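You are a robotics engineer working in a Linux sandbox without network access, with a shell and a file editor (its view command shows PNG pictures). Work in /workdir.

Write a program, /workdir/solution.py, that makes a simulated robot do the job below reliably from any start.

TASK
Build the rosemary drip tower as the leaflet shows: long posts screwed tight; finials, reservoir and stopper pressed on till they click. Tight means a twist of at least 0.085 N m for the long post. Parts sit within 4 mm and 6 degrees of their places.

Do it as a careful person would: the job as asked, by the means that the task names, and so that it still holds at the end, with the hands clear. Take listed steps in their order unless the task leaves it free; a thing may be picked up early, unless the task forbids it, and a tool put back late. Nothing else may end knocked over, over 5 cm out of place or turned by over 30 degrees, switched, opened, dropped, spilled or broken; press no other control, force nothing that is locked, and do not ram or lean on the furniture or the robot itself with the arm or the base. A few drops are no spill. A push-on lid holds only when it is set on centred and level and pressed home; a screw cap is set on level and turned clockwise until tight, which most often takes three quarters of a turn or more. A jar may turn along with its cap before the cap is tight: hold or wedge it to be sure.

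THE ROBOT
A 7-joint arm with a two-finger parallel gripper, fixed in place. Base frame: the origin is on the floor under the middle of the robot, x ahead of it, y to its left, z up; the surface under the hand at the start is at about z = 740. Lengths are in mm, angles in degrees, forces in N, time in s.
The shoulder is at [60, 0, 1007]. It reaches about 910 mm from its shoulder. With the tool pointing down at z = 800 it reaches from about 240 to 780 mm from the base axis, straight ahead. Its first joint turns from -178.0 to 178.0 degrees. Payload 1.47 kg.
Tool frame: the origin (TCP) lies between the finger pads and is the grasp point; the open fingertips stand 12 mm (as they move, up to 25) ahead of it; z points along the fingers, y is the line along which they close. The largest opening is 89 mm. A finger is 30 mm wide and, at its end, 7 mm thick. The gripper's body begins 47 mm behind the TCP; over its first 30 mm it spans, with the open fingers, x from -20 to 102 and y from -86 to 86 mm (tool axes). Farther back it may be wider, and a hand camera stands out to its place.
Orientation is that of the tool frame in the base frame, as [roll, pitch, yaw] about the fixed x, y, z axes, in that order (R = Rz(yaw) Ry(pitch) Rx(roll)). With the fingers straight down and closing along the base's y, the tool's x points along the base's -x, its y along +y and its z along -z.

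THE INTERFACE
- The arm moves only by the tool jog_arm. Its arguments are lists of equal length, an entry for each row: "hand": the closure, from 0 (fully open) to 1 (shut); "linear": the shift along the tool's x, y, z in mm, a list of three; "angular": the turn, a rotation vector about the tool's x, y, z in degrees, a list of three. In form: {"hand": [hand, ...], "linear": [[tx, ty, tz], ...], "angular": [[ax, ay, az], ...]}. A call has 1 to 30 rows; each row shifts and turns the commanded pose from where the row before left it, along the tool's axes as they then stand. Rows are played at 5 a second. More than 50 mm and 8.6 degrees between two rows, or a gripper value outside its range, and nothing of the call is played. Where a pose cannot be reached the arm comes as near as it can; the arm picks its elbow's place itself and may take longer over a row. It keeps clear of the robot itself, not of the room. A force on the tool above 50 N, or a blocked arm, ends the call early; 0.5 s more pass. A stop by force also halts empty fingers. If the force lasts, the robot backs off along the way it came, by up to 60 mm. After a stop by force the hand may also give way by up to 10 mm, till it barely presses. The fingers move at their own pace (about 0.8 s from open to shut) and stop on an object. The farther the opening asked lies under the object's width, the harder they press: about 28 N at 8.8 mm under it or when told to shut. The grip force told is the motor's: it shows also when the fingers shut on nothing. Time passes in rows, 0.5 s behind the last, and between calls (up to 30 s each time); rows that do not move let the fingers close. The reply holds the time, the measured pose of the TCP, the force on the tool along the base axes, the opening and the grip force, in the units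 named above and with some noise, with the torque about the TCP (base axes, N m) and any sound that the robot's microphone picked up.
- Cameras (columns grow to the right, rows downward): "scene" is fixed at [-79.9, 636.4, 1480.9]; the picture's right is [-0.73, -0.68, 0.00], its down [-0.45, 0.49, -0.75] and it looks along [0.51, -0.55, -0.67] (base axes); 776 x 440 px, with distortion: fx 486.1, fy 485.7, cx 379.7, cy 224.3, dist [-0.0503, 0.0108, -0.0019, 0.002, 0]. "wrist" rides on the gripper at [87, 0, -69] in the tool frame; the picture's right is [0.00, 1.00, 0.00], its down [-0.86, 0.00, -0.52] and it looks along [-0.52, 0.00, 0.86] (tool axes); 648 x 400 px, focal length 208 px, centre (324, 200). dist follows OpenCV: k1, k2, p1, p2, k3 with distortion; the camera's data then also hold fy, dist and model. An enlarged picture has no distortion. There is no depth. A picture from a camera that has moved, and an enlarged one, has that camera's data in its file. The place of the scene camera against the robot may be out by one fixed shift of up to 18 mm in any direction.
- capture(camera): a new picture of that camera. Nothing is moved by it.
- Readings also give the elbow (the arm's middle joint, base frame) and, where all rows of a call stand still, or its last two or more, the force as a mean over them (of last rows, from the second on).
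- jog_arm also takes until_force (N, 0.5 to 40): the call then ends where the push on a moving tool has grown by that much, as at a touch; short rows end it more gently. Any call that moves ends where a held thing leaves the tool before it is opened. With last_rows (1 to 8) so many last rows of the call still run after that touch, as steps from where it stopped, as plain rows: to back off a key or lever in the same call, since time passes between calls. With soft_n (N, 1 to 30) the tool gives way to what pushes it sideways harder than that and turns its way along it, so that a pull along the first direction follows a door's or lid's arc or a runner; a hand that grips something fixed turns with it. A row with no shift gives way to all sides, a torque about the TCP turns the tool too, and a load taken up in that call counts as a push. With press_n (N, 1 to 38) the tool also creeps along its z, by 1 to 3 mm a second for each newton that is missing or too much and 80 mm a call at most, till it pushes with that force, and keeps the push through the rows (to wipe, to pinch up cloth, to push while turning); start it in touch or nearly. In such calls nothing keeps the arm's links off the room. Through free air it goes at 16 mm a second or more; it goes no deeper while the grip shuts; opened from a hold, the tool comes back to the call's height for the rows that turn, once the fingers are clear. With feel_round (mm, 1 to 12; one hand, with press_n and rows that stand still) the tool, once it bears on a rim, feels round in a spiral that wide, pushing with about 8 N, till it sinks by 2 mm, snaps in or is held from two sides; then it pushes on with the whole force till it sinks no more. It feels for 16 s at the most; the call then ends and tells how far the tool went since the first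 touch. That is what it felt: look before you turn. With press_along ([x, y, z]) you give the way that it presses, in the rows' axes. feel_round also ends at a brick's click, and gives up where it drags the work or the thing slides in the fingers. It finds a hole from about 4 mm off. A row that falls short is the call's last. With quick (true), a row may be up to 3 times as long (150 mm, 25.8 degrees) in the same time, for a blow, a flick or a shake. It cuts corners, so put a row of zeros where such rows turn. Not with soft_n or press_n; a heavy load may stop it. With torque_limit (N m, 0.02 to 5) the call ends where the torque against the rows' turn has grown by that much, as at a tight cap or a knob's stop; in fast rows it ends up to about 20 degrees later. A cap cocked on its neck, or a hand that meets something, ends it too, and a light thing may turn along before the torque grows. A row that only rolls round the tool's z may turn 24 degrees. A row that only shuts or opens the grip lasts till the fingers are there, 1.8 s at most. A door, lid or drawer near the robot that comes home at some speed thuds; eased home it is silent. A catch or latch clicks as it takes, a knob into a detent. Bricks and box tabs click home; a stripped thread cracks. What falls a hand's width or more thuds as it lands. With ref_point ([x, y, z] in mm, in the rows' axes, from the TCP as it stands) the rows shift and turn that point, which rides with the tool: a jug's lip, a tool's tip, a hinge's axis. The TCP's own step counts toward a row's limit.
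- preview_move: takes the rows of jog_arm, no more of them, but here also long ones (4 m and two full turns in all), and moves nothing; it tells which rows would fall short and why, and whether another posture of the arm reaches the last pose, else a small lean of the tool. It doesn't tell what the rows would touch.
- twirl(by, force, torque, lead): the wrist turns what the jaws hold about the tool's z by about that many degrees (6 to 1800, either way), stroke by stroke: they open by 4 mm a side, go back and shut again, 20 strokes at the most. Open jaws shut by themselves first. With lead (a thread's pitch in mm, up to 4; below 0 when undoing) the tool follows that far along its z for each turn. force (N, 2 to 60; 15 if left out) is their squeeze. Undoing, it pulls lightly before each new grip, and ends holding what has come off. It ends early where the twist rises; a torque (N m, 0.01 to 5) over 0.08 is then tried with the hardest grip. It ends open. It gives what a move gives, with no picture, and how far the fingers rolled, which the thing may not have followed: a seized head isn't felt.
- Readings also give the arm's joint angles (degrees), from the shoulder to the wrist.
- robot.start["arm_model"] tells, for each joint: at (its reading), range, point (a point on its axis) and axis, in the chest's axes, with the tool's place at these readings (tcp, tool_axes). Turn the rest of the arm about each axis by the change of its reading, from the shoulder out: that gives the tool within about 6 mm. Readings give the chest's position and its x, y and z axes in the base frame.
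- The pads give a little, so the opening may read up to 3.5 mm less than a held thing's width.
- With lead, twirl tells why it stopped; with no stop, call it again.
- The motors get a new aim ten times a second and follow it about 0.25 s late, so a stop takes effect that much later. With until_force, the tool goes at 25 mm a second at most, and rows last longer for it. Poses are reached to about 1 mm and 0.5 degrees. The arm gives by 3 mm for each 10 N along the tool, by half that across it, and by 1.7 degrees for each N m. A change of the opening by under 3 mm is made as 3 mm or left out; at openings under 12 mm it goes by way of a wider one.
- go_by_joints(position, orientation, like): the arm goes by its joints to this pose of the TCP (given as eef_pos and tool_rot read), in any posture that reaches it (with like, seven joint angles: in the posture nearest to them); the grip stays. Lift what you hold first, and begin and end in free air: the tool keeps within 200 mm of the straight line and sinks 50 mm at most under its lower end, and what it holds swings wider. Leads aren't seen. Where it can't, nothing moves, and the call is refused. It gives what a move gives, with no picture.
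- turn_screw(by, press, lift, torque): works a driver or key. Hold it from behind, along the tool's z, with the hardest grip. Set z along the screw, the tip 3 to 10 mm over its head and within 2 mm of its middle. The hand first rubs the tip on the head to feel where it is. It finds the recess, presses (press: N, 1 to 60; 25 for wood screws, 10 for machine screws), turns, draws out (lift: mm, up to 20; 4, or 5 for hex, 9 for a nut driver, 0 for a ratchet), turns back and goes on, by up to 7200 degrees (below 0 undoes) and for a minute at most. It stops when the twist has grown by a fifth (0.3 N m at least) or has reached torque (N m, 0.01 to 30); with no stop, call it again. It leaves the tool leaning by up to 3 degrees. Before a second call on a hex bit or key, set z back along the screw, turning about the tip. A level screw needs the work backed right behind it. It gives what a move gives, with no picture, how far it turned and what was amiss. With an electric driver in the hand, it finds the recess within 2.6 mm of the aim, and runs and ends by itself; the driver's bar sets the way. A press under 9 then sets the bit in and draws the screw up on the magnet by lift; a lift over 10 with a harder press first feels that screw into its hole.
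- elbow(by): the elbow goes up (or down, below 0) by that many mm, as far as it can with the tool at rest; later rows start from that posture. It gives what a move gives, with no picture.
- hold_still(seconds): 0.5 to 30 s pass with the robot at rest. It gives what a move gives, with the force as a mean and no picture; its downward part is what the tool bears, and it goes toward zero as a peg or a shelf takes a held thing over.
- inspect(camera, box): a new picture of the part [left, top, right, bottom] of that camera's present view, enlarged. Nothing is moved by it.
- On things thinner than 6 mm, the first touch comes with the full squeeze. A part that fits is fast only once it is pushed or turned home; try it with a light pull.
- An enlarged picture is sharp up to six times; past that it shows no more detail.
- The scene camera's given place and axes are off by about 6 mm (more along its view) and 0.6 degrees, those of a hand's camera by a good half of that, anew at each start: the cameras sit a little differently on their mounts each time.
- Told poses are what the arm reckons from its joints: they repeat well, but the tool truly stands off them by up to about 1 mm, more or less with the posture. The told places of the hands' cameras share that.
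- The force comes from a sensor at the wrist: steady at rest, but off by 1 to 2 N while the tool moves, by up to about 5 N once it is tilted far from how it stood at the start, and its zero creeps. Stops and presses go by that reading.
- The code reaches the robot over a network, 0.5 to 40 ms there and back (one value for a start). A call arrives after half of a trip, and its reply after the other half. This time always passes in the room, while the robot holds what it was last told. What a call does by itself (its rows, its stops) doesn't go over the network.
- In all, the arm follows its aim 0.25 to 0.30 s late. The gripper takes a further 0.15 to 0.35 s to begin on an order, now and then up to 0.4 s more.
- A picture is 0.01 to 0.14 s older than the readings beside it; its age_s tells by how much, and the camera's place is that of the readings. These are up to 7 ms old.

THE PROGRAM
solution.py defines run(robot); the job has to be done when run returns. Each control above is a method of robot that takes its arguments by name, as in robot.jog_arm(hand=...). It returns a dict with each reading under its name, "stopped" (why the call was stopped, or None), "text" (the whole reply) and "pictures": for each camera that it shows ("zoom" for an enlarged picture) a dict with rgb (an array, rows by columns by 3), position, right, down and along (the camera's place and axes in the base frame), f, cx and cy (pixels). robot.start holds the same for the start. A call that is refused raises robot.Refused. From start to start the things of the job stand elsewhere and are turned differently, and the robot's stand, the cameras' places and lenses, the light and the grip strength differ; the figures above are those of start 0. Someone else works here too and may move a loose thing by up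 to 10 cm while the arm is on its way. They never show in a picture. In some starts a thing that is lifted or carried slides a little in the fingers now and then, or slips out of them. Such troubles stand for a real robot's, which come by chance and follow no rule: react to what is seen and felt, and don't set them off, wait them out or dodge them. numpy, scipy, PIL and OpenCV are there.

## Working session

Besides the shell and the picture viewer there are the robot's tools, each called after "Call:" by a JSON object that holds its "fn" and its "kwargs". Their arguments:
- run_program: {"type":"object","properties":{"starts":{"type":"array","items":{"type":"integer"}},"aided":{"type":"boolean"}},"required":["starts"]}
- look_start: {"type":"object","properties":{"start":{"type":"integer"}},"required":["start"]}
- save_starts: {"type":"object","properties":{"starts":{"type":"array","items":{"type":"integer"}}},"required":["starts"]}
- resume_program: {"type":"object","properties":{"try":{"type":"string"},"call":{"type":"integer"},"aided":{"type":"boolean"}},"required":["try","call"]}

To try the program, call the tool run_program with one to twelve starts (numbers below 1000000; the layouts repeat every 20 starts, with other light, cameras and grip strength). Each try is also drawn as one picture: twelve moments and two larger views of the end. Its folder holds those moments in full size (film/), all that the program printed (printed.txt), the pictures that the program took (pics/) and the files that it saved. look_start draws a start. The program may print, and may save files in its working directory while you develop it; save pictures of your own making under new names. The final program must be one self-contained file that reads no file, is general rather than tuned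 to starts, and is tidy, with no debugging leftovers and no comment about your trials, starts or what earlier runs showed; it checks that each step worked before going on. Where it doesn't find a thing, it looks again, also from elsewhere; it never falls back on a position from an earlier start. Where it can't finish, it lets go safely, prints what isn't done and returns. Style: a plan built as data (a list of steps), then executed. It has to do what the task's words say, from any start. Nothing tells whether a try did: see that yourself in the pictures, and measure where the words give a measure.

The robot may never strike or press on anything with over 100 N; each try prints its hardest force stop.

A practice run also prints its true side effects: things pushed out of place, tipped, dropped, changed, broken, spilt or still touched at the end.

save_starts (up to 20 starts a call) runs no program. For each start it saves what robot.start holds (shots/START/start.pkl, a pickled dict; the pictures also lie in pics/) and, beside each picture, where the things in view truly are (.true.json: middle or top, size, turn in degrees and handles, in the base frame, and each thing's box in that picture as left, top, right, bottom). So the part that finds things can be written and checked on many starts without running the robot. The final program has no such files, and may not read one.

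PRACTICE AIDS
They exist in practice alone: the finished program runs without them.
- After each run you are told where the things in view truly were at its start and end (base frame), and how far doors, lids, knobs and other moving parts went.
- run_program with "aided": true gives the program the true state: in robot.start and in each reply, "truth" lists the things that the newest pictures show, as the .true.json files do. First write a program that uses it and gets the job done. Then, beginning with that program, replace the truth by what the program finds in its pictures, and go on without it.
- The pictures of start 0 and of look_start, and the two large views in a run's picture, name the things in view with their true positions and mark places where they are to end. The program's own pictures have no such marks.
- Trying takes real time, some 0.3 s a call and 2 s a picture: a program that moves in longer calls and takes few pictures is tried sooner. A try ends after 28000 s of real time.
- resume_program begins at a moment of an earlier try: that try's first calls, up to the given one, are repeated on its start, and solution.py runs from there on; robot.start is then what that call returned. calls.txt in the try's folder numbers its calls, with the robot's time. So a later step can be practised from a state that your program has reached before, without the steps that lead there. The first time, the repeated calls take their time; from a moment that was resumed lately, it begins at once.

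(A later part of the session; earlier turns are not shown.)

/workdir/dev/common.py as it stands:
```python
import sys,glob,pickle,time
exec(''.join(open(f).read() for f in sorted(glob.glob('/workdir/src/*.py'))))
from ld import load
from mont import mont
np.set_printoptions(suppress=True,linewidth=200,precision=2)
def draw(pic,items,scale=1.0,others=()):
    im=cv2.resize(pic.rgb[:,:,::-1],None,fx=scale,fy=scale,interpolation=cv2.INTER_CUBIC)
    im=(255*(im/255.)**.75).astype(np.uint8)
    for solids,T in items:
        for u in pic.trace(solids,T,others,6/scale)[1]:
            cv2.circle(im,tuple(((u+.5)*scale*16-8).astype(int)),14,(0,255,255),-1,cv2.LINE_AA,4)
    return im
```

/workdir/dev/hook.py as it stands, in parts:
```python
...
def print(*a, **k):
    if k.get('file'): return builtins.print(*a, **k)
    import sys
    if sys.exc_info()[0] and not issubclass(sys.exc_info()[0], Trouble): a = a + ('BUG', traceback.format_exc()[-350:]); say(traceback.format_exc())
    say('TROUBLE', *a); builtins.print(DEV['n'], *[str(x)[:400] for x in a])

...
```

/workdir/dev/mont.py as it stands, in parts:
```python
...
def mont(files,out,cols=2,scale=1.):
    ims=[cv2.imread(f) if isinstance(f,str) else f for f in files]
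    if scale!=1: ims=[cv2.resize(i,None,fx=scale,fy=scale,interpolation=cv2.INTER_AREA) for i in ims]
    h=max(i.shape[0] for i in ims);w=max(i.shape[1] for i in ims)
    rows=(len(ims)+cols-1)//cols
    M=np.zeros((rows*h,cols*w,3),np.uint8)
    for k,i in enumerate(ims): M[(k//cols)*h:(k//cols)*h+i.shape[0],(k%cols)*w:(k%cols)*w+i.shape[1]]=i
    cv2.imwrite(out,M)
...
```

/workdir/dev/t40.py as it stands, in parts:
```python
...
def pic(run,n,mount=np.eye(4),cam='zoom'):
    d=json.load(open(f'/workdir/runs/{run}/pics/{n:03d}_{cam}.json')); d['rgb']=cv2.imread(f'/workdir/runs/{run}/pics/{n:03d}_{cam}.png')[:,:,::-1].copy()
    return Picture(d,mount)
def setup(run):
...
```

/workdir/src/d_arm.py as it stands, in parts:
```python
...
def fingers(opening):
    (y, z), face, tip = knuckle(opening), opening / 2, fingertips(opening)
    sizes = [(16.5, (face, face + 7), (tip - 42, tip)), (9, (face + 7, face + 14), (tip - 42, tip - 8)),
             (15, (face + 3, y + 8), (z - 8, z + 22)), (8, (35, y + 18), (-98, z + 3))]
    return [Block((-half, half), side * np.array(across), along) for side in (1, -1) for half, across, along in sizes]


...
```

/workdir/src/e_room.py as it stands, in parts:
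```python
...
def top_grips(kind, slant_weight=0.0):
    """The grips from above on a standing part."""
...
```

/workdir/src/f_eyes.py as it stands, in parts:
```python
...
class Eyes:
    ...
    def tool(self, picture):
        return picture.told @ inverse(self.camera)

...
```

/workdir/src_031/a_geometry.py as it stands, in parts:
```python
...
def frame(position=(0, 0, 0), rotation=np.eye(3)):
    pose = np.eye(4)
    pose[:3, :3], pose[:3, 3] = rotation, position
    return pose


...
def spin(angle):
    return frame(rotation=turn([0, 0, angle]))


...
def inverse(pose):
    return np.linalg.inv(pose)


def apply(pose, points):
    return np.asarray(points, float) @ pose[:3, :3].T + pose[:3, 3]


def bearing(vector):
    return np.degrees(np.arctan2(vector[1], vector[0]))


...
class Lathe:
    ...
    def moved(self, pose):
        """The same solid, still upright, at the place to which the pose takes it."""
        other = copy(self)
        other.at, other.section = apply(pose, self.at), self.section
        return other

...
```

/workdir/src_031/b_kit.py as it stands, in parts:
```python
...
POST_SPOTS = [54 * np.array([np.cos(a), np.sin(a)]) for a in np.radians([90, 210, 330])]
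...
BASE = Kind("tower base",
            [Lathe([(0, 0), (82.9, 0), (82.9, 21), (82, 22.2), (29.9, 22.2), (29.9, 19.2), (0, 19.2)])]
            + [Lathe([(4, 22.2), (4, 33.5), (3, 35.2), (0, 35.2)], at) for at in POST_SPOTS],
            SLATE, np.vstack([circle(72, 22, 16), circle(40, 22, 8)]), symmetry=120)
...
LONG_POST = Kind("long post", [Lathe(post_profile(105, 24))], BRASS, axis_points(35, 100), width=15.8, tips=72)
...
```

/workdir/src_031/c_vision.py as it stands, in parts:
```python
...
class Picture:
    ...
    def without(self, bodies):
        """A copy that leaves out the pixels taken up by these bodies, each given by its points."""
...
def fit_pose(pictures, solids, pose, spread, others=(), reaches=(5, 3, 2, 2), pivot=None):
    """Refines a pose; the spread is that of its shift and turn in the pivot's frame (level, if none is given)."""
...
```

```bash
cd /workdir/dev; ls ../runs/035_start84/pics | grep png | sed 's/_zoom.png//' | tr '\n' ' ' | cut -c70-190; cat > t48.py <<'E'
from t40 import *
run='035_start84'
camera,mount=setup(run)
posts=[frame([*POST_SPOTS[k],23.]) for k in (1,2)]
solids=BASE.solids+[s.moved(p) for p in posts for s in LONG_POST.solids]
ims=[]
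for n in (125,135):
    p=pic(run,n,mount); tool=p.told@inverse(camera)
    p=p.without(apply(tool,b.corners) for b in fingers(15.5 if n==135 else 24))
    others=[(LONG_POST.solids,tool@inverse(top_grips(LONG_POST)[0].pose))] if n==135 else []
    for guess in (frame([516,-17,740])@spin(-85),frame([515,-19,740])@spin(-84),frame([515,-20,740])@spin(-86.5)):
        for reaches in ((8,5,3,2,2),(20,12,8,5,3,2,2)):
            T,f=fit_pose([p],solids,guess,[1.5,1.5,.4,0,0,1.5],others,reaches)
            print(n,p.f,guess[:2,3],len(reaches),T[:3,3],'%.1f %.2f'%(bearing(T[:,0]),f),'stud',apply(T,[*POST_SPOTS[0],0])[:2])
    ims.append(draw(p,[(solids,T)]))
mont(ims,'/tmp/m.png',2,1.)
E
python3 t48.py
```

```text
28 031 035 038 042 046 049 053 056 059 061 064 066 068 070 073 076 078 082 089 090 100 103 110 111 125 128 134 135 243 24
035_start84 mount [ 0.81  2.96 -2.03 -0.35 -0.08  0.09] 0.81248164
125 511.5 [516. -17.] 5 [515.02 -20.01 739.97] -84.6 0.72 stud [568.78 -14.95]
125 511.5 [516. -17.] 7 [515.02 -20.02 739.97] -84.6 0.72 stud [568.78 -14.96]
125 511.5 [515. -19.] 5 [515.02 -20.03 739.98] -84.6 0.73 stud [568.78 -14.97]
125 511.5 [515. -19.] 7 [515.02 -20.03 739.98] -84.6 0.72 stud [568.78 -14.96]
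125 511.5 [515. -20.] 5 [515.   -20.06 739.98] -84.7 0.72 stud [568.77 -15.05]
125 511.5 [515. -20.] 7 [515.   -20.06 739.98] -84.7 0.71 stud [568.77 -15.05]
135 877.0 [516. -17.] 5 [515.05 -19.96 740.08] -84.7 0.60 stud [568.81 -14.94]
135 877.0 [516. -17.] 7 [515.06 -19.98 740.1 ] -84.7 0.60 stud [568.82 -14.97]
135 877.0 [515. -19.] 5 [515.04 -19.98 740.08] -84.7 0.60 stud [568.81 -14.97]
135 877.0 [515. -19.] 7 [515.04 -19.98 740.09] -84.7 0.61 stud [568.81 -14.97]
135 877.0 [515. -20.] 5 [515.04 -20.   740.1 ] -84.7 0.60 stud [568.82 -15.04]
135 877.0 [515. -20.] 7 [515.05 -20.   740.09] -84.7 0.60 stud [568.82 -15.03]
```

View /tmp/m.png

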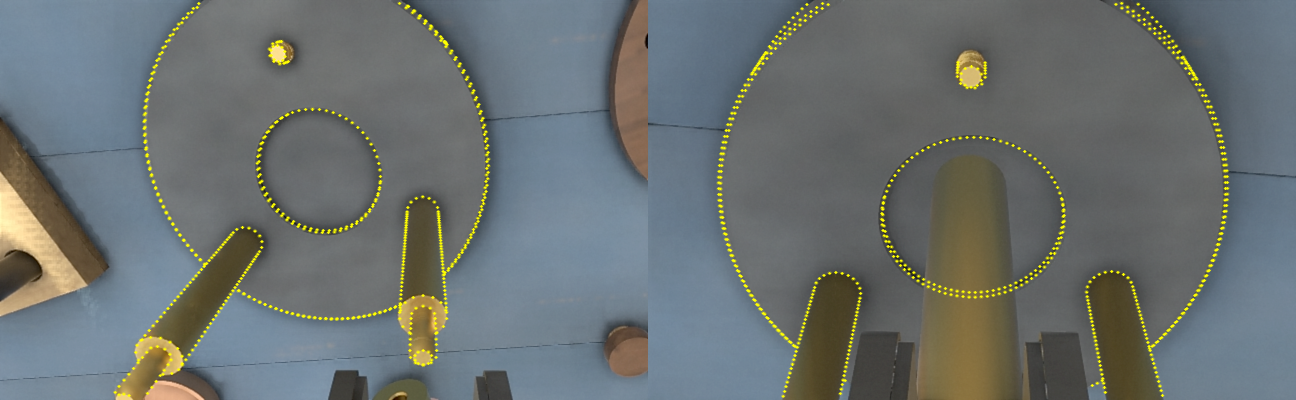

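```bash
cd /workdir; cmp solution.py runs/035_start93/solution.py && echo "identical to the file of the last batch"; python3 -m py_compile solution.py && echo compiles; grep -n -i -E "open\(|pickle|truth|debug|todo|start [0-9]|trial|earlier run" solution.py | head; sed -n 1,30p solution.py
```

```text
identical to the file of the last batch
compiles
"""Builds the rosemary drip tower from its leaflet.

Every part is a solid of revolution of known profile.  The wrist camera finds parts and seats by
fitting these profiles to the edges in its pictures, a planner picks grips and paths that keep the
hand and the arm clear of everything else, and each step is checked by feel and by sight.
Lengths are in mm, angles in degrees, forces in N; poses are 4 x 4 matrices in the base frame.
"""
import time
from copy import copy
from dataclasses import dataclass, replace
from functools import cached_property
from itertools import product

import cv2
import numpy as np
from scipy.spatial.transform import Rotation

# ---------------------------------------------------------------- geometry

FAR = 25.0   # gaps wider than this aren't measured


def frame(position=(0, 0, 0), rotation=np.eye(3)):
    pose = np.eye(4)
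    pose[:3, :3], pose[:3, 3] = rotation, position
    return pose


def turn(vector):
    return Rotation.from_rotvec(vector, degrees=True).as_matrix()
```

```bash
cd /workdir && cmp solution.py dev/final_035.py && echo identical && python3 -m py_compile solution.py && echo compiles && wc -l solution.py && grep -nE "open\(|pickle|imwrite|truth|np\.save|np\.load" solution.py | head
```

```text
identical
compiles
2050 solution.py
```

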